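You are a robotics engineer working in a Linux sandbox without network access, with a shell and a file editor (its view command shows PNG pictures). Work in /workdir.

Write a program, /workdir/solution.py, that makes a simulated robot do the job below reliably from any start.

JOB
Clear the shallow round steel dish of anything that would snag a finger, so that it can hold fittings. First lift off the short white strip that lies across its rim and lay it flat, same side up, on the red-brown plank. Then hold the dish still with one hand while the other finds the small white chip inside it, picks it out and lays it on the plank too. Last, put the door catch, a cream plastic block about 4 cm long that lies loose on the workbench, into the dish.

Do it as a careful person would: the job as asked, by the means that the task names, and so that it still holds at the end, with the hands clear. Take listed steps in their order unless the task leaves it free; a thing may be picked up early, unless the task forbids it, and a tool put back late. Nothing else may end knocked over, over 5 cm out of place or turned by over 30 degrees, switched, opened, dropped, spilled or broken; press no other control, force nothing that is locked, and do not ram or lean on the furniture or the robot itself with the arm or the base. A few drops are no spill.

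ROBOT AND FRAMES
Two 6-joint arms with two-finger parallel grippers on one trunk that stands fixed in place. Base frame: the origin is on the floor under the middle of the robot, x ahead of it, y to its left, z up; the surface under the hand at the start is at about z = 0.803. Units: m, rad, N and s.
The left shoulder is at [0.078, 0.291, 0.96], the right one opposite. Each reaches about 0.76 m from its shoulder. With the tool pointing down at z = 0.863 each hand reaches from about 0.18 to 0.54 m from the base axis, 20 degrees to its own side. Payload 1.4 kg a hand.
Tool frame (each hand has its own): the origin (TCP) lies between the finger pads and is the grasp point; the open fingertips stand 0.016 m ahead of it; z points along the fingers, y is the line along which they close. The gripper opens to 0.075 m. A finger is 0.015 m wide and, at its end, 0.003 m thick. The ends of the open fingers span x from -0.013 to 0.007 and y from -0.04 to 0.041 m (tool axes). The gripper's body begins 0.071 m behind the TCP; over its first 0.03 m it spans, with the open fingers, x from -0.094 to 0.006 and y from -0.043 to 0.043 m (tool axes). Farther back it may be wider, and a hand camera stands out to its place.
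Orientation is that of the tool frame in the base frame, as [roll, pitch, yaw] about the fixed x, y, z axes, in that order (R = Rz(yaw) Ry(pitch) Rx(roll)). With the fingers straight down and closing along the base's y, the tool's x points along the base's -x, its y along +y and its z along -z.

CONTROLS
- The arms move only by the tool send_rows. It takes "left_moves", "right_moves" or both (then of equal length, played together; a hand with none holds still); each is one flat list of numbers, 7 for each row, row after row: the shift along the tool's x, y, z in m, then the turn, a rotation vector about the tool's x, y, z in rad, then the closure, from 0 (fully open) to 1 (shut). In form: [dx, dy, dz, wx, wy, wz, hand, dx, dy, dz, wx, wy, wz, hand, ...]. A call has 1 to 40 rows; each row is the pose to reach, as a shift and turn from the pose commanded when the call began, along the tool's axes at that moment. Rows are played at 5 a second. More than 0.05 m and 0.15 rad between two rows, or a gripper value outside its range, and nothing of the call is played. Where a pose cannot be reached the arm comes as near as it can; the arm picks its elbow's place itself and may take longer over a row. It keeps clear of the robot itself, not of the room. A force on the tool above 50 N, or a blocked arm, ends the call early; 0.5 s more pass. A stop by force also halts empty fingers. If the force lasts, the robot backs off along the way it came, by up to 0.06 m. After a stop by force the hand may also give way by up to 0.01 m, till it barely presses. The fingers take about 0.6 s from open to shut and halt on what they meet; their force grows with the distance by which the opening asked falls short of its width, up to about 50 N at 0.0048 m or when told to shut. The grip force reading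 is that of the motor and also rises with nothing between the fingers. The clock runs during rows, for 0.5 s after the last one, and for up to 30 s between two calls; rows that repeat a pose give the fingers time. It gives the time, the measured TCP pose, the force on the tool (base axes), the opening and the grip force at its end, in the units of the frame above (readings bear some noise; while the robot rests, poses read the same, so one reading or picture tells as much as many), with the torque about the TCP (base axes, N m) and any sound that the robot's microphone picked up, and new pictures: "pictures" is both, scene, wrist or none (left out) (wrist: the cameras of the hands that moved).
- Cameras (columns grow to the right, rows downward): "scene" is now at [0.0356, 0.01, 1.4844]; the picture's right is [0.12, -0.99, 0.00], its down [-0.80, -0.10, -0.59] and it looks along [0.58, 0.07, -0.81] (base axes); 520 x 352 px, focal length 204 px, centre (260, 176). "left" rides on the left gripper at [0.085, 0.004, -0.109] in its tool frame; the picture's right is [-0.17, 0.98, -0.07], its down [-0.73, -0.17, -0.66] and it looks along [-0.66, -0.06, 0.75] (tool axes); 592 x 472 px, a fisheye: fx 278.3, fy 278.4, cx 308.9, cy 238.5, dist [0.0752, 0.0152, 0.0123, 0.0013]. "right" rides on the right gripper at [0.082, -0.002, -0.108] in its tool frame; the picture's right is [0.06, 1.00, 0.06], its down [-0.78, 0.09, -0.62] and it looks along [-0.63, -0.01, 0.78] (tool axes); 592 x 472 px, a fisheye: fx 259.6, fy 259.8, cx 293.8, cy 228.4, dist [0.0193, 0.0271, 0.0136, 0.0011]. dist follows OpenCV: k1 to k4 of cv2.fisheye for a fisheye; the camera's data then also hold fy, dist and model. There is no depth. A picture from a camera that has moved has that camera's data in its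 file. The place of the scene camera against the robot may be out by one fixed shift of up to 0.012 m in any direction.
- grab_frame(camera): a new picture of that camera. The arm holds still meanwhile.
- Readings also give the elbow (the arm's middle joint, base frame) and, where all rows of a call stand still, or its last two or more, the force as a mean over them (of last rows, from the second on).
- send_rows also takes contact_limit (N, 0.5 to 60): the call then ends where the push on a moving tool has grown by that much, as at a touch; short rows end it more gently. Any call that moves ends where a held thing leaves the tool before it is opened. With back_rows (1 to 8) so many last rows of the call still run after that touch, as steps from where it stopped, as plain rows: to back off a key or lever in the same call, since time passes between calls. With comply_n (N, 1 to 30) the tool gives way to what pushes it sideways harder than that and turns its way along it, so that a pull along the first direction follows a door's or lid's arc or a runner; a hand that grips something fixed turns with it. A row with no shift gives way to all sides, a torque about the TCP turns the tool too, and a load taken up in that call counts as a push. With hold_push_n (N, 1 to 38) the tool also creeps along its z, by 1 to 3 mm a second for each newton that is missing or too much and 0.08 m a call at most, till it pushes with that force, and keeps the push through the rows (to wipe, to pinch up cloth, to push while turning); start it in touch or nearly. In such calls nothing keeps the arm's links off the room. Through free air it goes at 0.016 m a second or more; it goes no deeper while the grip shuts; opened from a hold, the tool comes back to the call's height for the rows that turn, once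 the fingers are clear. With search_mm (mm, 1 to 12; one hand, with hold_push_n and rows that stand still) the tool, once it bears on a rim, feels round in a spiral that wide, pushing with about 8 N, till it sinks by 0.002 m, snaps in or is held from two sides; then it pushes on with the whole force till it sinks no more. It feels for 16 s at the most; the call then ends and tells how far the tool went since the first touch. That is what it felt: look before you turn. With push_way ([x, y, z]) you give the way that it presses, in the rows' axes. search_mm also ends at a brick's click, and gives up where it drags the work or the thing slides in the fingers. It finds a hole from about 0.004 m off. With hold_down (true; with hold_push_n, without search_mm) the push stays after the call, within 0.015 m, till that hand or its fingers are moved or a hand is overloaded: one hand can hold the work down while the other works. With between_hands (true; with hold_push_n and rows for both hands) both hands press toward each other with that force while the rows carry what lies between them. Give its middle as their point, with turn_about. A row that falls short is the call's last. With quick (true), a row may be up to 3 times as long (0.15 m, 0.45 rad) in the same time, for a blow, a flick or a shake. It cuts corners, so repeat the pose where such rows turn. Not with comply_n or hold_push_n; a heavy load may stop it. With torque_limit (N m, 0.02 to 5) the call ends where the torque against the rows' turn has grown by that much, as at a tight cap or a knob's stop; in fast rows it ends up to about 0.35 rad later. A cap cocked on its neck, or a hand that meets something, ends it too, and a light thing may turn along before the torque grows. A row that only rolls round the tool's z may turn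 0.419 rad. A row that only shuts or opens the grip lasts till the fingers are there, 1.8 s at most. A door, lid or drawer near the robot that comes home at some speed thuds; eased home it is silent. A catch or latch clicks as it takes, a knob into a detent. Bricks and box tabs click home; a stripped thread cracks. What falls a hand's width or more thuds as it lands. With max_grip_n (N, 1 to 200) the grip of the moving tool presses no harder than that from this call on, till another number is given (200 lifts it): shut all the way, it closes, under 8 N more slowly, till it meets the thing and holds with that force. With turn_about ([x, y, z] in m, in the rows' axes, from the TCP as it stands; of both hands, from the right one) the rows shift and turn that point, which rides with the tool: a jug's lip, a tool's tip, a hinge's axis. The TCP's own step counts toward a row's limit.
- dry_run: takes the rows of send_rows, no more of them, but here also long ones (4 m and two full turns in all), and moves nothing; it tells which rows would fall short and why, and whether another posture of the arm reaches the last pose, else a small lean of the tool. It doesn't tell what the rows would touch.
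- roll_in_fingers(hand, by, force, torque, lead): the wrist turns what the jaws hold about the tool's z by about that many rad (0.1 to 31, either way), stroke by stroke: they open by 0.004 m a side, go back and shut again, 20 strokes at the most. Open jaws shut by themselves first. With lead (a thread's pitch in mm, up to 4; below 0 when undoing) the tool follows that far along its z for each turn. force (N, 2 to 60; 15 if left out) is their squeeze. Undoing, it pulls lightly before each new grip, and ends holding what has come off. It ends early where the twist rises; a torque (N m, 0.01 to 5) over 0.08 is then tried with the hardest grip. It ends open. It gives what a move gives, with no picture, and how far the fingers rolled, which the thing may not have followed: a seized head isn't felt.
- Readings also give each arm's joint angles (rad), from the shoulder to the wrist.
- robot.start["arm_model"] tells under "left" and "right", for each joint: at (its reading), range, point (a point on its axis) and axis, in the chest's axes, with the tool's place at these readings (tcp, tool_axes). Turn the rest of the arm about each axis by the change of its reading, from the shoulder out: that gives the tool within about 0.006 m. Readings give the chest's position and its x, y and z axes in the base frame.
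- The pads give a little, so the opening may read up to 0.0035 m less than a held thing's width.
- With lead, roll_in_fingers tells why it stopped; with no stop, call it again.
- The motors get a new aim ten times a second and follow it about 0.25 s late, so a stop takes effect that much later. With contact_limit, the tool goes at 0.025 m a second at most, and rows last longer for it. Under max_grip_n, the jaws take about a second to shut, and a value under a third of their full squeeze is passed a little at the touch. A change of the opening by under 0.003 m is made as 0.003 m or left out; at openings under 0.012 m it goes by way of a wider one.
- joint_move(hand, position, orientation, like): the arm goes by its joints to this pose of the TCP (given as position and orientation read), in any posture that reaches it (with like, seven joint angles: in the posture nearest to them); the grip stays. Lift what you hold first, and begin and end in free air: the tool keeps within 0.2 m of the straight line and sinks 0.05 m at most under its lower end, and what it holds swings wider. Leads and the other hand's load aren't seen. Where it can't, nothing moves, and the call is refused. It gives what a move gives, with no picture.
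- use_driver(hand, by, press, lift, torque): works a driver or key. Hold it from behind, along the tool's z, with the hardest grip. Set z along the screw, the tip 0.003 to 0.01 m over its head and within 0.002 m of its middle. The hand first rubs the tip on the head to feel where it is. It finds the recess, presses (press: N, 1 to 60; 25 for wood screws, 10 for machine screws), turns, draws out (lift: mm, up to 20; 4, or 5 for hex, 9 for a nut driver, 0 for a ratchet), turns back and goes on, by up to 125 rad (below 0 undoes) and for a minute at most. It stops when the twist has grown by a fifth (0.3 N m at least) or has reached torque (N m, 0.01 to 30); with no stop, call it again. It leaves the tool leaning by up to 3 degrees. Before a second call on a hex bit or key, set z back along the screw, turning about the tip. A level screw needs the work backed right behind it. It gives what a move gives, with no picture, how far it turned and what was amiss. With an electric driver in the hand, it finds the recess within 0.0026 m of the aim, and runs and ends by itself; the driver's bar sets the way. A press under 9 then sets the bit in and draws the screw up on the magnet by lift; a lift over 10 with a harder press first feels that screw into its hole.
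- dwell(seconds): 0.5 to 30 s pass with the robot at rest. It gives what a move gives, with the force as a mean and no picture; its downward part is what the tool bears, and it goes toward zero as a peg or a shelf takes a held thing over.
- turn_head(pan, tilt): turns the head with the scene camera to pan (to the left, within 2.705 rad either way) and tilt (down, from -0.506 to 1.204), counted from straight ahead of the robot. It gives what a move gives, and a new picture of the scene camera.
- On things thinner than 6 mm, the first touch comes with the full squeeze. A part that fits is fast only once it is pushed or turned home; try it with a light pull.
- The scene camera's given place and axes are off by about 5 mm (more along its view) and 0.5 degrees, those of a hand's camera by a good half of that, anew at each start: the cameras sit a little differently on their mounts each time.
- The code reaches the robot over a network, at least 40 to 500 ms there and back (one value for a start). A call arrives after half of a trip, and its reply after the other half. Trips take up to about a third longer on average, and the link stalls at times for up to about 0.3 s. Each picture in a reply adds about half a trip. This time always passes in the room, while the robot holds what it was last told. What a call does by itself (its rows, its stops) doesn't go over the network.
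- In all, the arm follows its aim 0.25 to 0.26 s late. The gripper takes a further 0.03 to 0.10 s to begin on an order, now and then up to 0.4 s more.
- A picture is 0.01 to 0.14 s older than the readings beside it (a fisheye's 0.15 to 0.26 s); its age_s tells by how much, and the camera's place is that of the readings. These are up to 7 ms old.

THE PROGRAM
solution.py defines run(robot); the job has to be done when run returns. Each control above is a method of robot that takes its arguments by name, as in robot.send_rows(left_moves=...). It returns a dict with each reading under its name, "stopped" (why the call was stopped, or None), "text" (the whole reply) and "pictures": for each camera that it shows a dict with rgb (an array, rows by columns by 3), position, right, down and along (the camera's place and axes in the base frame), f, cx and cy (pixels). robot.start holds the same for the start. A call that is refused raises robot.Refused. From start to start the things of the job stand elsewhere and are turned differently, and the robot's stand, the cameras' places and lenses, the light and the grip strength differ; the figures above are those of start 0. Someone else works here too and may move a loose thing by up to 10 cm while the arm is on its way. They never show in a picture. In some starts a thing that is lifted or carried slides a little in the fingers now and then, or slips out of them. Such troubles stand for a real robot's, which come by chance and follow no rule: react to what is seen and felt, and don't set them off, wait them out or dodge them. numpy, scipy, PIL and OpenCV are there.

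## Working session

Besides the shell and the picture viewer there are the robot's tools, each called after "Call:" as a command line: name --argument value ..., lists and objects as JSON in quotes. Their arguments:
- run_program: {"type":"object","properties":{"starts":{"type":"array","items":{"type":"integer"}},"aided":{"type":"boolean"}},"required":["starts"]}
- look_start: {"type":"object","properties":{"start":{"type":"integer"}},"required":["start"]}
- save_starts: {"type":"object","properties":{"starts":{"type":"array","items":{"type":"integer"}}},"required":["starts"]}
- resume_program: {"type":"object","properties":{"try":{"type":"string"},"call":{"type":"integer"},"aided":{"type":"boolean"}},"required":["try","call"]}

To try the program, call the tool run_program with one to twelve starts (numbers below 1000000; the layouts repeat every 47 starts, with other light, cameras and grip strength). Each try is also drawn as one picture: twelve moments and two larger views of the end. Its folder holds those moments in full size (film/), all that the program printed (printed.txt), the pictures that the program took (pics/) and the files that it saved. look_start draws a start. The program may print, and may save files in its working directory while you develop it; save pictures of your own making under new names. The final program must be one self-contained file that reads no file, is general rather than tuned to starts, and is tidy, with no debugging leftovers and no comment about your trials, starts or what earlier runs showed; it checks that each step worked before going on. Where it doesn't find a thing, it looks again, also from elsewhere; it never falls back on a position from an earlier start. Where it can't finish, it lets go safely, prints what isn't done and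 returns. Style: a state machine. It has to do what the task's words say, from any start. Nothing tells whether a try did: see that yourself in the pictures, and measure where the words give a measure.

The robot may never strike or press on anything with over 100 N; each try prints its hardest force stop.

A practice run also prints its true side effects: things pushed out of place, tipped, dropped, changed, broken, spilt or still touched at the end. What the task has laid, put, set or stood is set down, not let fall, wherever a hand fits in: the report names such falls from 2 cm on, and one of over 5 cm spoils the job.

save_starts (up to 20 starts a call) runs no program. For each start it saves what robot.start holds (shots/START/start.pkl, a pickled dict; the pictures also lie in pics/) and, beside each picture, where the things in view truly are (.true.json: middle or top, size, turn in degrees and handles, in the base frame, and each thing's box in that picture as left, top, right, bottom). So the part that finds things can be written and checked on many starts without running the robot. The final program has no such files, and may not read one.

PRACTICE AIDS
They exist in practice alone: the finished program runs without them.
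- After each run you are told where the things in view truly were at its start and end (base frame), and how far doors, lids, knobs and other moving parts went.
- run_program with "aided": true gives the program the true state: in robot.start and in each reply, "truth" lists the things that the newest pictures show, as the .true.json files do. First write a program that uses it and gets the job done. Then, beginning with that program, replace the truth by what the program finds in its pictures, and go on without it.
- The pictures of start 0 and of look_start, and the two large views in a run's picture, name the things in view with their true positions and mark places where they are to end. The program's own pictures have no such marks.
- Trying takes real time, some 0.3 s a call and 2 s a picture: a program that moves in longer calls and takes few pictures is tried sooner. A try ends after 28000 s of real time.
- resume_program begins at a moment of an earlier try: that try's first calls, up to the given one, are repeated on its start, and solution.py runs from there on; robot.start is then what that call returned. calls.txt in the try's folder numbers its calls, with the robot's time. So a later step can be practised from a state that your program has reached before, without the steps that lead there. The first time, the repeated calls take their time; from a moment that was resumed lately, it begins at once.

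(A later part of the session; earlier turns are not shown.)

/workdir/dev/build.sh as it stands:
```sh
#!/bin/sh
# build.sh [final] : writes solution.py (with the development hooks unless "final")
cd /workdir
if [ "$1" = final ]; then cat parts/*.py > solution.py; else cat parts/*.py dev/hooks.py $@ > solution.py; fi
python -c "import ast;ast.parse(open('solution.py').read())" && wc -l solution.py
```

```bash
cd /workdir && dev/build.sh final && sed -n 1,620p solution.py
```

```text
1804 solution.py
"""Clear the steel dish (strip, then chip, onto the plank) and put the door catch into it.

The arms' readings are some degrees off, so the program first calibrates them against the
stains of the bench top and goes on doing so with every picture.  Things are found by fitting
their outlines to the pictures, and grasps are chosen among the poses that the arm reaches with
the hand clear of all else.  A state machine (Job) runs the steps and checks each of them.
"""
import copy
import itertools
from collections import Counter, namedtuple

import cv2
import numpy as np
from scipy import ndimage, sparse
from scipy.spatial.transform import Rotation

HANDS = ("left", "right")
SIDE = {"left": 1.0, "right": -1.0}
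UP = np.array([0.0, 0.0, 1.0])
DEG = np.pi / 180
FULL_OPENING = 0.075


# ---------------------------------------------------------------- geometry

def turn(vector):
    return cv2.Rodrigues(np.asarray(vector, float))[0]


def turn_vector(matrix):
    return Rotation.from_matrix(matrix).as_rotvec()


def nearest_rotation(matrix):
    u, _, vt = np.linalg.svd(np.asarray(matrix, float))
    return u @ vt


def length_of(vectors):
    return np.sqrt(np.einsum("...i,...i", vectors, vectors))


def unit(vectors):
    return vectors / (length_of(vectors)[..., None] + 1e-12)


def heading(yaw):
    return np.stack([np.cos(yaw), np.sin(yaw), np.zeros_like(yaw)], -1)


def angle_about(axis, start, end):
    level = np.sum(start * end, -1) - (start @ axis) * (end @ axis)
    return np.arctan2(np.cross(start, end) @ axis, level)


def combinations(*ranges):
    """Every combination of the given values, as one array for each."""
    return [values.ravel() for values in np.meshgrid(*ranges, indexing="ij")]


def degrees(first, last, step):
    return np.arange(first, last + step / 2, step) * DEG


def wrap(angle, period=2 * np.pi):
    return (angle + period / 2) % period - period / 2


def at_height(xy, z):
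    xy = np.asarray(xy, float)[..., :2]
    return np.concatenate([xy, np.full(xy.shape[:-1] + (1,), z)], -1)


def flat_distance(a, b):
    return float(np.hypot(a[0] - b[0], a[1] - b[1]))


def tool_axes(yaw, tilt=0.0, lean=0.0):
    """Fingers down, their tips swung ahead by tilt and to the left by lean, all turned by yaw."""
    angles = np.stack(np.broadcast_arrays(yaw, lean, -np.asarray(tilt)), -1)
    return Rotation.from_euler("ZXY", angles).as_matrix() * [-1, 1, -1]


def tool_angles(axes):
    yaw, lean, back = Rotation.from_matrix(axes * [-1, 1, -1]).as_euler("ZXY")
    return np.array([yaw, -back, lean])


class Kinematics:
    """One arm as a chain of six joints."""

    USED = [0, 1, 3, 4, 5, 6]
    LINK_MASS = np.array([0.0, 1.2, 0.85, 0.46, 0.35, 0.7])

    def __init__(self, start, hand):
        model = start["arm_model"][hand]
        chest, axes = np.array(start["chest position"]), np.array(start["chest axes"])
        self.zero = np.array(model["at"])[self.USED]
        self.low, self.high = np.array(model["range"])[self.USED].T
        self.points = np.array(model["point"])[self.USED] @ axes + chest
        self.axes = unit(np.array(model["axis"])[self.USED] @ axes)
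        self.tcp = np.array(model["tcp"]) @ axes + chest
        self.tool = nearest_rotation((np.array(model["tool_axes"]) @ axes).T)
        straight_elbow = self.zero[2] - angle_about(self.axes[1], *np.diff(self.points[1:4], axis=0))
        self.low[2] = max(self.low[2], straight_elbow + 0.1)

    def moved(self, shift, turning):
        """The same arm with its base shifted and turned."""
        arm, base, rot = copy.copy(self), self.points[0], turn(turning)
        arm.points, arm.tcp = [(point - base) @ rot.T + base + shift for point in (self.points, self.tcp)]
        arm.axes, arm.tool = self.axes @ rot.T, rot @ self.tool
        return arm

    def chain(self, q):
        """Tool position and axes, and a point on and the direction of each joint's axis."""
        rot, shift = np.eye(3), np.zeros(3)
        points, axes = np.empty((6, 3)), np.empty((6, 3))
        for i in range(6):
            points[i], axes[i] = rot @ self.points[i] + shift, rot @ self.axes[i]
            rot = rot @ turn(self.axes[i] * (q[i] - self.zero[i]))
            shift = points[i] - rot @ self.points[i]
        return rot @ self.tcp + shift, rot @ self.tool, points, axes

    def pose(self, q):
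        return self.chain(q)[:2]

    def gravity_torque(self, q):
        tcp, tool, points, axes = self.chain(q)
        middles = np.vstack([(points[:-1] + points[1:]) / 2, tcp + tool @ [-0.04, 0, -0.09]])
        lever = middles[None] - points[:, None]
        moment = lever[..., 0] * axes[:, 1:2] - lever[..., 1] * axes[:, 0:1]
        return 9.81 * np.triu(moment) @ self.LINK_MASS

    def bearing_to(self, point):
        return np.arctan2(point[1] - self.points[0, 1], point[0] - self.points[0, 0])

    def inverse(self, positions, tools):
        """Joint angles for many poses at once; one that is too far is drawn in at its own height."""
        base, shoulder, elbow, hinge, on_swivel, on_roll = self.points
        vertical, across, _, _, swivel, roll = self.axes
        wrist = on_roll + roll * ((on_swivel - on_roll) @ roll)
        turned = Rotation.from_matrix(tools @ self.tool.T)
        wrists = positions + turned.apply(wrist - self.tcp) - base
        swing = angle_about(vertical, wrist - base, wrists)
        back = Rotation.from_rotvec(-np.outer(swing, vertical))
        turned = back * turned
        rolls = turned.apply(roll)
        pitch = angle_about(across, roll, rolls)
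        swivel_now = angle_about(swivel, across, roll)
        swivelled = np.sign(swivel_now) * np.arccos(np.clip(rolls @ across, -1, 1)) - swivel_now
        rolled = angle_about(roll, turned.inv().apply(across), across)
        span = (back.apply(wrists) + base - shoulder
                + Rotation.from_rotvec(np.outer(pitch, across)).apply(hinge - wrist))
        upper, fore = elbow - shoulder, hinge - elbow
        cosine = (np.sum(span ** 2, -1) - upper @ upper - fore @ fore) / 2
        cosine /= np.linalg.norm(upper) * np.linalg.norm(fore)
        bent = np.arccos(np.clip(cosine, -1, 1)) - angle_about(across, upper, fore)
        bent = np.maximum(bent, self.low[2] + 0.16 - self.zero[2])
        reach = upper + Rotation.from_rotvec(np.outer(bent, across)).apply(fore)
        level = np.sqrt(np.maximum(length_of(reach) ** 2 - span[:, 2] ** 2, 0))
        raised = angle_about(across, reach, unit(at_height(span, 0)) * level[:, None] + span * UP)
        return wrap(self.zero + np.stack([swing, raised, bent, pitch - raised - bent, swivelled, rolled], -1))

    def correction(self, q, position, tool, damping):
        """The small change of the joints that brings the tool toward a pose close by."""
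        tcp, axes_now, points, axes = self.chain(q)
        error = np.append(position - tcp, 0.2 * turn_vector(tool @ axes_now.T))
        jacobian = np.vstack([np.cross(axes, tcp - points).T, 0.2 * axes.T])
        return np.linalg.solve(jacobian.T @ jacobian + damping * np.eye(6), jacobian.T @ error)

    def read(self, reply, hand):
        """The motors' angles; the pose reading is finer than theirs, so it polishes them."""
        tool = Rotation.from_euler("xyz", reply[hand + "_orientation"]).as_matrix()
        q = np.array(reply[hand + "_joint angles"])[self.USED]
        return q + self.correction(q, np.array(reply[hand + "_position"]), tool, 0.001)


# Sections of a finger in the tool frame: z, back x, front x, thickness.
FINGER = np.array([(0.016, -0.005, 0.002, 0.003), (0.010, -0.012, 0.004, 0.004),
                   (0.000, -0.019, 0.006, 0.0055), (-0.010, -0.025, 0.006, 0.0075),
                   (-0.020, -0.033, 0.006, 0.0105), (-0.040, -0.055, 0.006, 0.019),
                   (-0.055, -0.092, 0.006, 0.024), (-0.075, -0.094, 0.006, 0.024)])
TIP_CORNERS = np.array([(0.0065, 0, 0.0172), (-0.004, 0, 0.0172)])
# Boxes in the tool frame: the fingers' ends and roots, the body, the wrist, the camera on its bar.
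HAND_BOXES = np.array([[(-0.035, -0.02, -0.02), (0.007, 0.02, 0.017)],
                       [(-0.094, -0.03, -0.07), (0.007, 0.03, -0.02)],
                       [(-0.094, -0.045, -0.1), (0.006, 0.045, -0.068)],
                       [(-0.08, -0.035, -0.27), (-0.01, 0.035, -0.09)],
                       [(0.0, -0.02, -0.15), (0.115, 0.02, -0.1)]])
BOX_CORNERS = np.array([list(itertools.product(*box.T)) for box in HAND_BOXES])


def hand_parts(opening):
    """Corner points (tool frame) of the convex parts of a hand: fingers, body, wrist, camera."""
    fingers = [[(x, side * (opening / 2 + y), z) for z, back, front, thick in FINGER
                for x in (back, front) for y in (0, thick)] for side in (-1, 1)]
    return [*np.array(fingers), *BOX_CORNERS[2:]]


def hand_points(opening):
    """Points on a hand in the tool frame, for one opening or many, and which belong to the fingers."""
    heights = 0.017 - 0.09 * np.linspace(0, 1, 16) ** 1.5
    sections = zip(heights, *(np.interp(-heights, -FINGER[:, 0], FINGER[:, k]) for k in (1, 3)))
    finger = np.array([(x, y, z) for z, back, thick in sections
                       for x, y in ((back, thick), (0.0065, thick), (0.0065, 0))])
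    boxes = [np.stack(combinations(*np.linspace(low, high, 3).T), -1) for low, high in HAND_BOXES[2:4]]
    camera = np.stack(combinations((-0.016, 0.016), (-0.016, 0, 0.016), (-0.032, -0.016, 0)), -1)
    camera = camera @ turn([0, -41 * DEG, 0]).T + (0.084, 0, -0.109)
    points = np.vstack([finger, finger * [1, -1, 1], *boxes, camera])
    spread = np.zeros_like(points)
    spread[:2 * len(finger), 1] = np.repeat([0.5, -0.5], len(finger))
    return points + np.multiply.outer(opening, spread), spread[:, 1] != 0


def posed(points, positions, tools):
    """Points of the tool frame in each of many poses."""
    return positions[:, None] + points @ tools.transpose(0, 2, 1)


def tip_drop(tools):
    """How far the fingertips reach below the tool's origin."""
    return -np.min(tools[..., 2, :] @ TIP_CORNERS.T, -1)


def hand_drop(tools, opening):
    """How far any part of the hand reaches below the tool's origin."""
    return -np.min(tools[..., 2, :] @ hand_points(opening)[0].T, -1)


class View:
    """A picture with its lens and the camera's pose, which the calibration keeps up to date."""

    def __init__(self, name, picture):
        self.name = name
        self.rgb = np.ascontiguousarray(picture["rgb"])
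        self.given_position = np.array(picture["position"], float)
        self.given_axes = nearest_rotation(
            np.transpose([picture["right"], picture["down"], picture["along"]]))
        self.position, self.axes = self.given_position, self.given_axes
        self.focal = np.array([picture["f"], picture.get("fy", picture["f"])])
        self.centre = np.array([picture["cx"], picture["cy"]])
        self.fisheye = np.array(picture["dist"]) if picture.get("model") == "fisheye" else None
        self.logs = np.log(cv2.GaussianBlur(self.rgb.astype(np.float32), (0, 0), 0.6) + 10)
        self.free = self.field()
        self.joints = self.loads = self.play = self.opening = self.tool_pose = None

    def field(self):
        """1 where the picture shows something: all but its border and a fisheye's black corners."""
        dark = (cv2.blur(self.rgb.max(2), (3, 3)) < 8).astype(np.uint8)
        labels = cv2.connectedComponents(dark)[1]
        corners = np.isin(labels, labels[[0, 0, -1, -1], [0, -1, 0, -1]]) & (dark > 0)
        return cv2.erode((~corners).astype(np.uint8), np.ones((7, 7), np.uint8), borderValue=0)

    def hide(self, corners, margin):
        """Mark the picture of a convex body as showing nothing of the bench."""
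        corners = ((corners[:, None] + corners[None]) / 2).reshape(-1, 3)
        corners = corners[unit(corners - self.position) @ self.axes[:, 2] > 0.05]
        if len(corners) > 2:
            hull = cv2.convexHull(np.round(self.project(corners)).astype(np.int32))
            cv2.fillConvexPoly(self.free, hull, 0)
            cv2.polylines(self.free, [hull], True, 0, 2 * margin)

    def bend(self, angle):
        return angle * np.polyval(np.append(self.fisheye[::-1], 1.0), angle * angle)

    def project(self, points):
        local = (np.asarray(points) - self.position) @ self.axes
        if self.fisheye is None:
            return local[..., :2] / np.maximum(local[..., 2:], 1e-3) * self.focal + self.centre
        off_axis = np.hypot(local[..., 0], local[..., 1]) + 1e-12
        gain = self.bend(np.arctan2(off_axis, local[..., 2])) / off_axis
        return local[..., :2] * gain[..., None] * self.focal + self.centre

    def bearing(self, pixels):
        """Unit rays in the camera's own axes."""
        flat = (np.asarray(pixels, float) - self.centre) / self.focal
        radius = np.linalg.norm(flat, axis=-1, keepdims=True) + 1e-12
        if self.fisheye is None:
            angle = np.arctan(radius)
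        else:
            table = np.linspace(0, 1.7, 600)
            angle = np.interp(radius, self.bend(table), table)
        return np.concatenate([flat * np.sin(angle) / radius, np.cos(angle)], -1)

    def sees(self, points):
        return sample(self.free, self.project(points), cv2.INTER_NEAREST) > 0


def sample(image, pixels, method=cv2.INTER_LINEAR):
    """The image's values at pixels given in an array of any shape."""
    shape = pixels.shape[:-1]
    flat = np.clip(pixels, -9, 9000).astype(np.float32).reshape(-1, 2)
    padded = np.resize(flat, (len(flat) // 256 + 1, 256, 2))
    values = cv2.remap(image, padded, None, method, borderMode=cv2.BORDER_REPLICATE)
    return values.reshape((-1,) + image.shape[2:])[:len(flat)].reshape(shape + image.shape[2:])


def blur(image, sigma):
    return cv2.GaussianBlur(image, (0, 0), sigma)


def has_usual_tint(logs, among, sigma):
    """Where an image has the tint of most of the given part of it, as the bare bench does."""
    tint = blur(-np.diff(logs, axis=-1), sigma)
    return np.all(np.abs(tint - np.median(tint[among], 0)) < (0.13, 0.25), -1)


class Grid:
    """A level raster on which pictures are drawn as from straight above: rows along x, columns along y."""

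    def __init__(self, low, high, step):
        self.low, self.step = np.array(low[:2], float), step
        self.xy = np.stack(np.meshgrid(np.arange(low[0], high[0], step),
                                       np.arange(low[1], high[1], step), indexing="ij"), -1)

    def draw(self, view, z):
        """The logarithms of red, green and blue, and where they are valid."""
        pixels = view.project(at_height(self.xy, z))
        return sample(view.logs, pixels), sample(view.free, pixels, cv2.INTER_NEAREST) > 0

    def place(self, cells):
        return self.low + np.asarray(cells) * self.step

    def cell(self, xy):
        return (np.asarray(xy)[..., :2] - self.low) / self.step


# ------------------------------------------------------------- calibration

# The outline of a finger's end as its own camera sees it: x, y beyond the opening, z.
< truncated lines 332-337 >
...'s camera shows it."""
    view = views[-1]
    outline = (FINGER_OUTLINE + [0, view.opening / 2, 0]) * [1, side, 1]
    position, tool = view.tool_pose
    corners = view.project(outline @ tool.T + position)
    length = np.append(0, np.cumsum(np.linalg.norm(np.diff(corners, axis=0), axis=1)))
    along = np.linspace(0, length[-1], 50)
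    line = np.stack([np.interp(along, length, corners[:, k]) for k in (0, 1)], -1)
    outward = unit(np.gradient(line, axis=0))[:, ::-1] * [1, -1]
    outward *= np.sign(np.sum(outward * (line - line.mean(0))))
    reds = [blur(v.rgb[..., 0].astype(np.float32), 0.7) for v in views]
    shift = np.zeros(2)
    for reach, step in ((30, 1.0), (1.5, 0.15)):
        offsets = np.arange(-reach, reach + step / 2, step)
        shifts = shift + np.array(list(itertools.product(offsets, offsets)))
        at, score = line + shifts[:, None], 0
        for red in reds:
            outside, inside = sample(red, at + 1.2 * outward), sample(red, at - 1.2 * outward)
            if step >= 1:
                score = score + np.clip(np.log((outside + 15) / (inside + 15)), -0.25, 0.25).mean(1)
            else:
                score = score + np.sqrt(np.maximum(outside - inside, 0)).mean(1)
        shift = shifts[np.argmax(score)]
    anchor = outline[2:7].mean(0)
    return anchor, view.bearing(view.project(tool @ anchor + position) + shift)


class Texture:
    """The fine pattern of the bare bench top, as one view shows it."""

    GRID = Grid((0.18, -0.6), (0.82, 0.55), 0.0015)
    HALF_PATCH = 12

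    def __init__(self, view, z):
        self.z, self.position, self.axes = z, view.position, view.axes
        logs, valid = self.GRID.draw(view, z)
        height = max(view.position[2] - z, 0.001)
        squared = np.sum((self.GRID.xy - view.position[:2]) ** 2, -1) + height ** 2
        valid &= squared / height / view.focal[0] < 0.007
        if valid.any():
            valid &= has_usual_tint(logs, valid, 2.5)
        grey = logs[..., :2].mean(-1)
        self.pattern = blur(grey, 1.2) - blur(grey, 6)
        size = 2 * self.HALF_PATCH + 9
        self.valid = cv2.erode(valid.astype(np.uint8), np.ones((size, size), np.uint8), borderValue=0)
        spots = cv2.goodFeaturesToTrack(np.clip(self.pattern, -0.1, 0.1), 160, 0.003, 14,
                                        mask=self.valid, blockSize=9)
        self.spots = np.zeros((0, 2), int) if spots is None else spots[:, 0, ::-1].astype(int)

    def fits(self, view, z):
        moved = np.linalg.norm(view.position - self.position) + abs(z - self.z)
        return moved + 0.25 * np.linalg.norm(view.axes - self.axes) < 0.003

    def shared_spots(self, other):
        return self.spots[other.valid[tuple(self.spots.T)] > 0]

    def rays(self, cells):
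        return unit(at_height(self.GRID.place(cells), self.z) - self.position) @ self.axes

    def match(self, other, reach):
        """Rays, in each camera's axes, to the spots that both textures show; or None."""
        half, wide = self.HALF_PATCH, self.HALF_PATCH + reach
        padded, pairs = np.pad(other.pattern, wide), []
        for row, col in self.shared_spots(other)[:70]:
            fit = cv2.matchTemplate(padded[row:row + 2 * wide + 1, col:col + 2 * wide + 1],
                                    self.pattern[row - half:row + half + 1, col - half:col + half + 1],
                                    cv2.TM_CCOEFF_NORMED)
            i, j = np.unravel_index(fit.argmax(), fit.shape)
            if fit[i, j] < 0.7 or min(i, j) == 0 or max(i, j) == 2 * reach:
                continue
            top = fit[i - 1:i + 2, j - 1:j + 2]
            slope = np.array([top[2, 1] - top[0, 1], top[1, 2] - top[1, 0]]) / 2
            skew = (top[0, 0] + top[2, 2] - top[0, 2] - top[2, 0]) / 4
            bow = np.array([[top[0, 1] + top[2, 1] - 2 * top[1, 1], skew],
                            [skew, top[1, 0] + top[1, 2] - 2 * top[1, 1]]])
            if np.linalg.eigvalsh(bow)[1] < -0.02:
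                offset = np.array([i, j]) - reach - np.linalg.solve(bow, slope)
                pairs.append((row, col, row + offset[0], col + offset[1]))
        if len(pairs) < 7:
            return None
        pairs = np.array(pairs)
        agree = cv2.findHomography(pairs[:, :2].copy(), pairs[:, 2:].copy(), cv2.RANSAC, 1.2)[1]
        pairs = pairs[agree.ravel() > 0]
        return (self.rays(pairs[:, :2]), other.rays(pairs[:, 2:])) if len(pairs) >= 7 else None


ArmErrors = namedtuple("ArmErrors", "offsets give base camera")


class Calibration:
    """Least squares for the bench's height and the errors of the arms and of the cameras' mounts."""

    SCENE = slice(1, 7)
    FIRST = {"left": 7, "right": 31}
    SHARED = 55
    # Six values each for an arm's joint offsets, its give under the loads, its base and its camera.
    ARM_MEAN = np.r_[np.array([0, 0.1, 0, 0, 0, 0, -0.14, -0.04, 0.06, 0.42, 0.55, 0.12]) * DEG,
                     0, 0, 0, 0, -0.9 * DEG, 0, np.zeros(6)]
    ARM_SPREAD = np.r_[np.array([0.5, 0.4, 0.35, 2, 2, 2.2, 0.02, 0.02, 0.02, 0.12, 0.3, 0.05]) * DEG,
                       0.005, 0.0015, 0.001, 0.25 * DEG, 0.5 * DEG, 0.1 * DEG, [0.003] * 3, [0.3 * DEG] * 3]
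    LOADED_JOINTS = [0, 1, 1, 3, 4, 4]
    PLAY = np.array([0.06, 0.04, 0.015, 0.07, 0.06, 0.06]) * DEG

    def __init__(self, start):
        self.nominal = {hand: Kinematics(start, hand) for hand in HANDS}
        self.mean = np.r_[0.8, np.zeros(6), self.ARM_MEAN, self.ARM_MEAN]
        self.spread = np.r_[0.008, [0.008] * 3, [0.4 * DEG] * 3, self.ARM_SPREAD, self.ARM_SPREAD]
        self.values = self.mean.copy()
        self.mounts = {}
        for hand in HANDS:
            view = View(hand, start["pictures"][hand])
            tool = Rotation.from_euler("xyz", start[hand + "_orientation"]).as_matrix()
            self.mounts[hand] = (tool.T @ (view.position - start[hand + "_position"]), tool.T @ view.axes)
        self.views, self.textures, self.matches, self.fingertips = [], {}, {}, {}

    @property
    def bench_z(self):
        return self.values[0]

    def of_arm(self, hand):
        return ArmErrors(*self.values[self.FIRST[hand]:self.FIRST[hand] + 24].reshape(4, 6))

    def joint_error(self, hand, loads):
        """What has to be added to the motors' angles to get the true ones."""
        errors = self.of_arm(hand)
        return errors.offsets + np.bincount(self.LOADED_JOINTS, errors.give * loads, 6)

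    def model(self, hand):
        base = self.of_arm(hand).base
        return self.nominal[hand].moved(base[:3], base[3:])

    def mount(self, hand):
        """The hand camera's position and axes in the tool frame."""
        (position, axes), error = self.mounts[hand], self.of_arm(hand).camera
        return position + error[:3], turn(error[3:]) @ axes

    def place(self, view, play=0.0):
        """Set the view's pose.  Returns how it shifts and turns with the shared values and its own."""
        shared = np.zeros((6, self.SHARED))
        if view.name == "scene":
            view.position = view.given_position + self.values[self.SCENE][:3]
            view.axes = turn(self.values[self.SCENE][3:]) @ view.given_axes
            shared[:, self.SCENE] = np.eye(6)
            return shared, np.zeros((6, 6))
        joints = view.joints + self.joint_error(view.name, view.loads) + play
        tcp, tool, points, axes = self.model(view.name).chain(joints)
        offset, mounted = self.mount(view.name)
        view.position, view.axes = tcp + tool @ offset, tool @ mounted
        view.tool_pose, view.play = (tcp, tool), play
        by_joint = np.vstack([np.cross(axes, view.position - points).T, axes.T])
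        by_base = np.eye(6)
        by_base[:3, 3:] = np.cross(np.eye(3), view.position - points[0]).T
        first = self.FIRST[view.name]
        shared[:, first:first + 24] = np.hstack(
            [by_joint, by_joint[:, self.LOADED_JOINTS] * view.loads, by_base, np.kron(np.eye(2), tool)])
        return shared, by_joint

    def texture(self, index):
        view = self.views[index]
        if index not in self.textures or not self.textures[index].fits(view, self.bench_z):
            self.textures[index] = Texture(view, self.bench_z)
        return self.textures[index]

    def add(self, view):
        """Take a view into the calibration, tied to others by the spots that they share."""
        self.views.append(view)
        self.values, self.mean = np.r_[self.values, np.zeros(6)], np.r_[self.mean, np.zeros(6)]
        self.spread = np.r_[self.spread, self.PLAY]
        index = len(self.views) - 1
        if self.ties(view.name) < 300:
            self.tie(index, 22)
        self.tie(index, 6)

    def ties(self, name):
        return sum(len(rays[0]) for pair, rays in self.matches.items() if self.views[pair[0]].name == name)

    def tie(self, index, reach):
        own = self.texture(index)
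        others = sorted((k for k in self.textures if k != index and (k, index) not in self.matches),
                        key=lambda k: (self.views[k].name != "scene", -len(own.shared_spots(self.textures[k]))))
        self.matches = {pair: rays for pair, rays in self.matches.items() if pair[0] != index}
        for other in others[:5]:
            rays = own.match(self.texture(other), reach)
            if rays is not None:
                self.matches[index, other] = rays
        self.solve((30, 10, 4, 2, 2) if reach > 10 else (6, 2, 2))

    def see_fingers(self, hand):
        views = [v for v in self.views if v.name == hand and v.opening > FULL_OPENING - 0.001][-6:]
        for _ in range(2):
            self.fingertips[hand] = [find_fingertip(views, side) for side in (-1, 1)]
            self.solve((20, 4, 2))

    def spot_misfit(self, origin, ray, other_origin, other_ray, z, weight):
        """How far two rays to one spot land apart, as an angle, so that no scale is favoured."""
        def landing(start, way):
            return start[:, :2] + way[:, :2] * (z - start[:, 2:]) / way[:, 2:]
        gap = landing(origin, ray) - landing(other_origin, other_ray)
        return np.einsum("nij,nj->ni", weight, gap) / (origin[:, 2:] + other_origin[:, 2:] - 2 * z)

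    def spot_equations(self):
        """The spots' misfits, and their slopes by each view's shift and turn and by the bench's height."""
        z, origins, rays, indices = self.bench_z, [], [], []
        scatter = np.eye(2) * 0.0002 ** 2
        for end in (0, 1):
            index = np.concatenate([np.full(len(r[0]), pair[end]) for pair, r in self.matches.items()])
            ray = np.vstack([r[end] @ self.views[pair[end]].axes.T for pair, r in self.matches.items()])
            origin = np.array([view.position for view in self.views])[index]
            across, slant = 0.001 * (origin[:, 2] - z) / ray[:, 2], ray[:, :2] / ray[:, 2:]
            scatter = scatter + across[:, None, None] ** 2 * (np.eye(2) + slant[:, None] * slant[:, :, None])
            indices.append(index), rays.append(ray), origins.append(origin)
        heights = origins[0][:, 2] + origins[1][:, 2] - 2 * z
        weight = np.linalg.inv(np.linalg.cholesky(scatter)) * heights[:, None, None]
        state = [origins[0], rays[0], origins[1], rays[1], z]
        misfit, tiny = self.spot_misfit(*state, weight), 1e-6
        changes = [(4, tiny, np.full(len(misfit), 6 * len(self.views)))]
        for end, (k, axis) in itertools.product((0, 1), enumerate(np.eye(3) * tiny)):
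            changes.append((2 * end, axis, 6 * indices[end] + k))
            changes.append((2 * end + 1, np.cross(axis, rays[end]), 6 * indices[end] + 3 + k))
        slopes = [(self.spot_misfit(*state[:k], state[k] + change, *state[k + 1:], weight) - misfit).ravel()
                  for k, change, _ in changes]
        columns = np.concatenate([np.repeat(column, 2) for _, _, column in changes])
        rows = np.tile(np.arange(misfit.size), len(changes))
        return misfit.ravel(), sparse.csr_matrix((np.concatenate(slopes) / tiny, (rows, columns)),
                                                 (misfit.size, 6 * len(self.views) + 1))

    def place_all(self):
        """Set every view's pose.  Returns the slopes of the poses and the bench's height by the values."""
        slopes = np.zeros((6 * len(self.views) + 1, len(self.values)))
        slopes[-1, 0] = 1
        for k, view in enumerate(self.views):
            rows, own = slice(6 * k, 6 * k + 6), slice(self.SHARED + 6 * k, self.SHARED + 6 * k + 6)
            slopes[rows, :self.SHARED], slopes[rows, own] = self.place(view, self.values[own])
        return slopes

    def solve(self, tolerances):
        for tolerance in tolerances:
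            chain = self.place_all()
            normal, pull = np.diag(self.spread ** -2), (self.values - self.mean) / self.spread ** 2
            if self.matches:
                misfit, slopes = self.spot_equations()
                weighted = sparse.diags(0.3 / (1 + (misfit / tolerance) ** 2)) @ slopes
                normal += chain.T @ ((slopes.T @ weighted) @ chain)
                pull += chain.T @ (weighted.T @ misfit)
            for hand, tips in self.fingertips.items():
                position, axes = self.mount(hand)
                part = slice(self.FIRST[hand] + 18, self.FIRST[hand] + 24)
                for point, seen in tips:
                    way, seen = unit(point - position), axes @ seen
                    by_shift = (np.eye(3) - np.outer(way, way)) / np.linalg.norm(point - position)
                    slopes = np.hstack([by_shift, np.cross(np.eye(3), seen).T]) / 0.002
                    normal[part, part] += slopes.T @ slopes
                    pull[part] += slopes.T @ (seen - way) / 0.002
            self.values = self.values - np.linalg.solve(normal, pull)
        self.place_all()


# ------------------------------------------------------------------ things

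class Thing:
    """Something on the bench, found by the step in one colour cue along its outline.

    foot is the height of its underside's middle above the bench, and slope the rise along its
    length; cue weighs the logarithms of red, green and blue; contrast is the step that counts
    in full; slack is how far off a searched outline may be.
    """

    under_dish = False

    def __init__(self, name, size, cue, contrast, slack):
        self.name, self.usual, self.size = name, np.array(size), np.array(size)
        self.cue, self.contrast, self.slack = np.array(cue, np.float32), contrast, slack
        self.xy, self.yaw, self.foot, self.slope, self.inside = None, 0.0, 0.0, 0.0, None

    def at(self, xy, yaw=None, foot=None, inside=None, slope=0.0):
        moved = copy.copy(self)
        moved.xy, moved.inside, moved.slope = np.array(xy[:2], float), inside, slope
        moved.yaw = self.yaw if yaw is None else yaw
        moved.foot = self.foot if foot is None else foot
        return moved

    @property
    def top(self):
        return self.foot + self.size[2]
```

```bash
cd /workdir && cat parts/30_things.py
```

```text
# ------------------------------------------------------------------ things

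class Thing:
    """Something on the bench, found by the step in one colour cue along its outline.

    foot is the height of its underside's middle above the bench, and slope the rise along its
    length; cue weighs the logarithms of red, green and blue; contrast is the step that counts
    in full; slack is how far off a searched outline may be.
    """

    under_dish = False

    def __init__(self, name, size, cue, contrast, slack):
        self.name, self.usual, self.size = name, np.array(size), np.array(size)
        self.cue, self.contrast, self.slack = np.array(cue, np.float32), contrast, slack
        self.xy, self.yaw, self.foot, self.slope, self.inside = None, 0.0, 0.0, 0.0, None

    def at(self, xy, yaw=None, foot=None, inside=None, slope=0.0):
        moved = copy.copy(self)
        moved.xy, moved.inside, moved.slope = np.array(xy[:2], float), inside, slope
        moved.yaw = self.yaw if yaw is None else yaw
        moved.foot = self.foot if foot is None else foot
        return moved

    @property
    def top(self):
        return self.foot + self.size[2]

    @property
    def is_long(self):
        return self.size[0] > 4 * self.size[1]

    def local(self, points):
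        """Level coordinates along and across the thing."""
        return (points[..., :2] - self.xy) @ turn([0, 0, self.yaw])[:2, :2]


class Block(Thing):
    PER_SIDE = 10
    ALONG_SIDES = np.tile(np.linspace(-0.75, 0.75, PER_SIDE), 4)

    def yaws(self):
        period = np.pi / 2 if self.usual[0] == self.usual[1] else np.pi
        return np.linspace(0, period, int(period * self.size[0] / 2 / self.slack) + 1, endpoint=False)

    def outline(self, camera=None):
        """Points (z above the bench), outward normals, and the normals' share in length and width.

        They lie round the top; with a camera, at the foot of the sides that face it.
        """
        along = self.ALONG_SIDES[:, None]
        normals = np.repeat([(1.0, 0), (0, 1), (-1, 0), (0, -1)], self.PER_SIDE, 0)
        axes = turn([0, 0, self.yaw])[:2, :2]
        points = (normals + along * normals[:, ::-1]) * self.size[:2] / 2 @ axes.T + self.xy
        points, outward = at_height(points, self.top), at_height(normals @ axes.T, 0.0)
        if camera is not None and self.size[2] > 0.01:
            points[np.sum((camera - points) * outward, -1) > 0, 2] = self.foot
        points[:, 2] += self.slope * self.local(points)[:, 0]
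        return points, outward, np.abs(normals)

    def outline_height(self):
        return self.top if self.size[2] < 0.01 else self.top - self.size[2] / 2

    def resize(self, change):
        self.size = self.size + np.append(change, 0)

    def distance(self, points):
        """Distance from points (z above the bench) to the block."""
        beyond = np.concatenate([np.abs(self.local(points)) - self.size[:2] / 2,
                                 points[..., 2:] - self.top], -1)
        return np.linalg.norm(np.maximum(beyond, 0), axis=-1) + np.minimum(beyond.max(-1), 0)

    def margin(self, points):
        """How far inside the block's outline points lie."""
        return np.min(self.size[:2] / 2 - np.abs(self.local(points)), -1)

    def body(self):
        """Points on the long edges (z above the bench)."""
        local = np.stack(combinations(np.linspace(-0.5, 0.5, 7), (-0.5, 0.5), (0, 1)), -1) * self.size
        return local @ turn([0, 0, self.yaw]).T + at_height(self.xy, self.foot)


class CoveredBlock(Block):
    """A block on which the dish stands, so that only its ends show."""

    under_dish = True
    NEAR_END = np.linspace(0.78, 0.92, Block.PER_SIDE // 2)
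    ALONG_SIDES = np.tile(np.r_[Block.ALONG_SIDES[:Block.PER_SIDE], -NEAR_END, NEAR_END], 2)


class Dish(Thing):
    FLOOR = 0.004
    FLOOR_SHARE = 0.69
    SLANT = 30 * DEG

    @property
    def radius(self):
        return self.size[0] / 2

    def yaws(self):
        return [0.0]

    def outline(self, camera=None):
        outward = heading(np.linspace(0, 2 * np.pi, 48, endpoint=False))
        return at_height(self.xy, self.top) + outward * self.radius, outward, np.tile([1.0, 0], (48, 1))

    def outline_height(self):
        return self.top

    def resize(self, change):
        self.size = self.size * (1 + change[0] / self.size[0])

    def distance(self, points):
        """Distance from points (z above the bench) to the dish's wall."""
        foot = np.array([self.FLOOR_SHARE * self.radius, self.foot + 0.002])
        wall = np.array([self.radius - 0.0015, self.top - 0.0015]) - foot
        offset = np.stack([np.linalg.norm(points[..., :2] - self.xy, axis=-1), points[..., 2]], -1) - foot
        along = np.clip(offset @ wall / (wall @ wall), 0, 1)
        return np.linalg.norm(offset - along[..., None] * wall, axis=-1) - 0.0015

    def margin(self, points):
        return self.radius - np.linalg.norm(points[..., :2] - self.xy, axis=-1)

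    def body(self):
        """Points round the rim and the foot (z above the bench)."""
        rim, outward, _ = self.outline()
        return np.vstack([rim, at_height(self.xy, self.foot) + outward * self.FLOOR_SHARE * self.radius])


PLANK = Block("plank", (0.372, 0.093, 0.0177), (1, -1, 0), 0.08, 0.006)
STRIP = Block("strip", (0.176, 0.020, 0.006), (0, 0, 1), 0.15, 0.004)
COVERED_STRIP = CoveredBlock(STRIP.name, STRIP.size, STRIP.cue, STRIP.contrast, 0.003)
CHIP = Block("chip", (0.018, 0.018, 0.003), (0.1, 0.4, 0.5), 0.10, 0.0012)
CATCH = Block("door catch", (0.040, 0.019, 0.022), (-0.6, 0, 1), 0.25, 0.005)
DISH = Dish("dish", (0.130, 0.130, 0.036), (-1, 0, 1), 0.20, 0.005)


class Bench(dict):
    """The things by name, as they were last seen."""

    @property
    def strip_is_covered(self):
        return self.get(STRIP.name, STRIP).under_dish

    def ground(self, points):
        """The height of the dish, the plank or the bare bench under points."""
        dish, plank = self[DISH.name], self[PLANK.name]
        wall, floor = (1 - dish.FLOOR_SHARE) * dish.radius, dish.foot + dish.FLOOR
        on_dish = np.interp(dish.margin(points), (0, 0.004, wall), (dish.top, dish.top, floor), left=0)
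        return np.where(plank.margin(points) > 0, plank.top, on_dish)

    def rested(self, thing):
        """The thing as it rests on what lies under it."""
        if thing.name == DISH.name:
            return thing.at(thing.xy, foot=STRIP.top if self.strip_is_covered else 0.0)
        if thing.name == PLANK.name or thing.under_dish:
            return thing
        if thing.is_long:
            reach = np.linspace(0.002, thing.size[0] / 2, 40)
            ahead, behind = (self.ground(thing.xy + np.outer(way * reach, heading(thing.yaw)[:2])) for way in (1, -1))
            slopes = (ahead[:, None] - behind) / (reach[:, None] + reach)
            feet = behind + slopes * reach
            return thing.at(thing.xy, foot=feet.max(), slope=slopes.flat[feet.argmax()])
        dish = self[DISH.name]
        if dish.margin(thing.xy) > 0.01:
            return thing.at(thing.xy, foot=dish.FLOOR, inside=dish)
        plank = self[PLANK.name]
        return thing.at(thing.xy, foot=plank.top if plank.margin(thing.xy) > 0 else 0.0)


class Clutter:
    """Whatever else is on the bench, from one picture.  What may be tall counts as tall."""

    GRID = Grid((0.1, -0.9), (1.1, 0.9), 0.005)
    HEIGHT = 0.16

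    def __init__(self, view, bench_z, known):
        logs, valid = self.GRID.draw(view, bench_z)
        middle = valid & np.all(np.abs(self.GRID.xy - (0.5, 0)) < (0.15, 0.4), -1)
        bare = has_usual_tint(logs, middle, 0.7)
        lit = logs[..., 0] > np.median(logs[middle, 0]) - 0.4
        labels = ndimage.label(ndimage.binary_erosion(bare & lit & valid, iterations=3))[0]
        top = cv2.findNonZero((labels == np.bincount(labels[labels > 0]).argmax()).astype(np.uint8))
        valid &= cv2.fillConvexPoly(np.zeros(valid.shape, np.uint8), cv2.convexHull(top), 1) > 0
        for thing in known:
            valid &= thing.margin(self.GRID.xy) < -0.03
        labels = ndimage.label(~bare & valid)[0]
        large = (np.bincount(labels.ravel())[labels] * self.GRID.step ** 2 > 0.003) & (labels > 0)
        self.blobs = ndimage.binary_dilation(large, iterations=2).astype(np.uint8)
        self.camera = view.position - bench_z * UP
        tall = np.all([self.covers(at_height(self.GRID.xy, z)) for z in np.linspace(0, 0.09, 10)], 0)
        self.gaps = cv2.distanceTransform((~tall).astype(np.uint8), cv2.DIST_L2, 5) * self.GRID.step

    def covers(self, points):
        """Whether the picture shows clutter at points (z above the bench)."""
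        rays = points - self.camera
        cells = self.GRID.cell(self.camera - rays * self.camera[2] / rays[..., 2:])
        return sample(self.blobs, cells[..., ::-1], cv2.INTER_NEAREST) > 0

    def distance(self, points):
        """Distance from points (z above the bench) to the tall clutter."""
        aside = sample(self.gaps, self.GRID.cell(points)[..., ::-1])
        return np.hypot(aside, np.maximum(points[..., 2] - self.HEIGHT, 0))


def search(thing, views, bench_z, low, high, count=3):
    """The likeliest places of a thing between two corners, best first."""
    step = thing.slack / 1.5
    border = int((thing.size[0] * 0.71 + thing.slack) / step) + 2
    grid = Grid(np.subtract(low, border * step), np.add(high, border * step), step)
    rows, cols = np.array(grid.xy.shape[:2]) - 2 * border
    layers = []
    for view in views:
        logs, valid = grid.draw(view, bench_z + thing.outline_height())
        layers.append((blur(logs @ thing.cue, 0.7) / thing.contrast, valid))
    best, best_yaw = np.full((rows, cols), -np.inf), np.zeros((rows, cols))
    for yaw in thing.yaws():
        points, outward, _ = thing.at((0, 0), yaw).outline()
        score = np.zeros((rows, cols), np.float32)
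        for point, normal in zip(points[:, :2], outward[:, :2] * thing.slack):
            inner, outer = [np.s_[r:r + rows, c:c + cols] for r, c in
                            np.round(np.array([point - normal, point + normal]) / step).astype(int) + border]
            for cue, valid in layers:
                score += np.clip(cue[inner] - cue[outer], -0.5, 1.5) * (valid[inner] & valid[outer])
        best_yaw[score > best] = yaw
        best = np.maximum(best, score)
    found = []
    for _ in range(count):
        cell = np.array(np.unravel_index(best.argmax(), best.shape))
        found.append(thing.at(grid.place(cell + border), best_yaw[tuple(cell)], inside=thing.inside))
        cv2.circle(best, cell[::-1].tolist(), int(0.7 * thing.size[1] / step), -1e9, -1)
    return found


def edge_steps(thing, view, bench_z, reach):
    """For each outline point: where along its normal the cue steps down, how much, and if it is seen.

    A side that faces the camera may be lit or dark, so its upper and its lower edge are both tried.
    """
    camera = view.position - bench_z * UP
    offsets, edges = np.linspace(-reach, reach, 21), []
    for points, outward, _ in (thing.outline(), thing.outline(camera)):
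        rays = points - camera
        length = length_of(rays)
        grain = length / view.focal[0] / np.sqrt(1.001 - (np.sum(rays * outward, 1) / length) ** 2)
        half = np.clip(1.2 * grain, 0.4 * thing.slack, 0.3 * thing.size[1])[:, None]
        inner, outer = [points[:, None] + bench_z * UP + (offsets + sign * half)[..., None] * outward[:, None]
                        for sign in (-1, 1)]
        steps = (sample(view.logs, view.project(inner)) - sample(view.logs, view.project(outer))) @ thing.cue
        seen = view.sees(inner[:, 10]) & view.sees(outer[:, 10]) & (grain < 0.35 * thing.size[1])
        seen &= rays[:, 2] < -0.15 * length
        if thing.inside is not None:
            over_rim = points + rays * ((thing.inside.top - points[:, 2]) / rays[:, 2])[:, None]
            seen &= thing.inside.margin(over_rim) > 0.004
        pick = np.argmax(steps * np.exp(-0.5 * (offsets / reach) ** 2), 1)
        edges.append(np.array([offsets[pick], steps[np.arange(len(pick)), pick], seen, grain]))
    offset, step, seen, grain = np.where(edges[0][1] > edges[1][1], *edges)
    return offset, np.clip(step / thing.contrast, 0, 1), seen > 0, grain


def fit(thing, views, bench_z):
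    """Move and size a thing so that its outline lies on the edges in the views."""
    thing = copy.copy(thing)
    for reach in np.array([max(2.5, 0.08 * thing.size[0] / thing.slack), 2, 1.5, 1, 0.7]) * thing.slack:
        slopes, gaps, weights = [], [], []
        for view in views:
            offset, strength, seen, grain = edge_steps(thing, view, bench_z, reach)
            points, outward, share = thing.outline()
            spin = np.cross(points - at_height(thing.xy, 0), outward)[:, 2]
            slopes.append(np.column_stack([outward[:, :2], spin, share / 2]))
            gaps.append(offset)
            weights.append(seen * strength ** 2 / (grain ** 2 + 0.0007 ** 2))
        slopes, gaps, weights = np.vstack(slopes), np.concatenate(gaps), np.concatenate(weights)
        stiffness = np.r_[0.004, 0.004, 0.008 / thing.size[0], 0.025 * thing.usual[:2]] ** -2
        usual = np.r_[0, 0, 0, thing.usual[:2] - thing.size[:2]]
        change = np.zeros(5)
        for tolerance in (2 * reach, 0.5 * reach, 0.25 * reach):
            weighted = slopes.T * weights / (1 + ((gaps - slopes @ change) / tolerance) ** 2) ** 2
            change = np.linalg.solve(weighted @ slopes + np.diag(stiffness), weighted @ gaps + stiffness * usual)
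        thing.xy, thing.yaw = thing.xy + change[:2], thing.yaw + change[2]
        thing.resize(change[3:])
    return thing


def agreement(thing, views, bench_z):
    """How well the views bear out the outline (0 to 1), its worst quarter counting most; the share seen."""
    total, count = 0.0, 0
    for view in views:
        _, strength, seen, _ = edge_steps(thing, view, bench_z, 0.6 * thing.slack)
        total, count = total + strength ** 2 * seen, count + seen
    quarters = [part.sum() / number.sum() for part, number in zip(total.reshape(4, -1), count.reshape(4, -1))
                if number.sum() >= 3]
    if not quarters:
        return 0.0, 0.0
    odd_size = max(np.abs(thing.size / thing.usual - 1).max() - 0.11, 0)
    return (np.mean(quarters) + min(quarters)) / 2 - 6 * odd_size, float(np.mean(count > 0))


def rate(guess, views, bench_z):
    """The merit (0 to 1) of a guess once it is fitted, and the fitted thing."""
    fitted = fit(guess, views, bench_z)
    quality, seen = agreement(fitted, views, bench_z)
    return quality * min(1.0, seen / 0.7), fitted


def candidates(thing, views, bench_z, low, high, count):
    return [rate(guess, views, bench_z) for guess in search(thing, views, bench_z, low, high, count)]
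```

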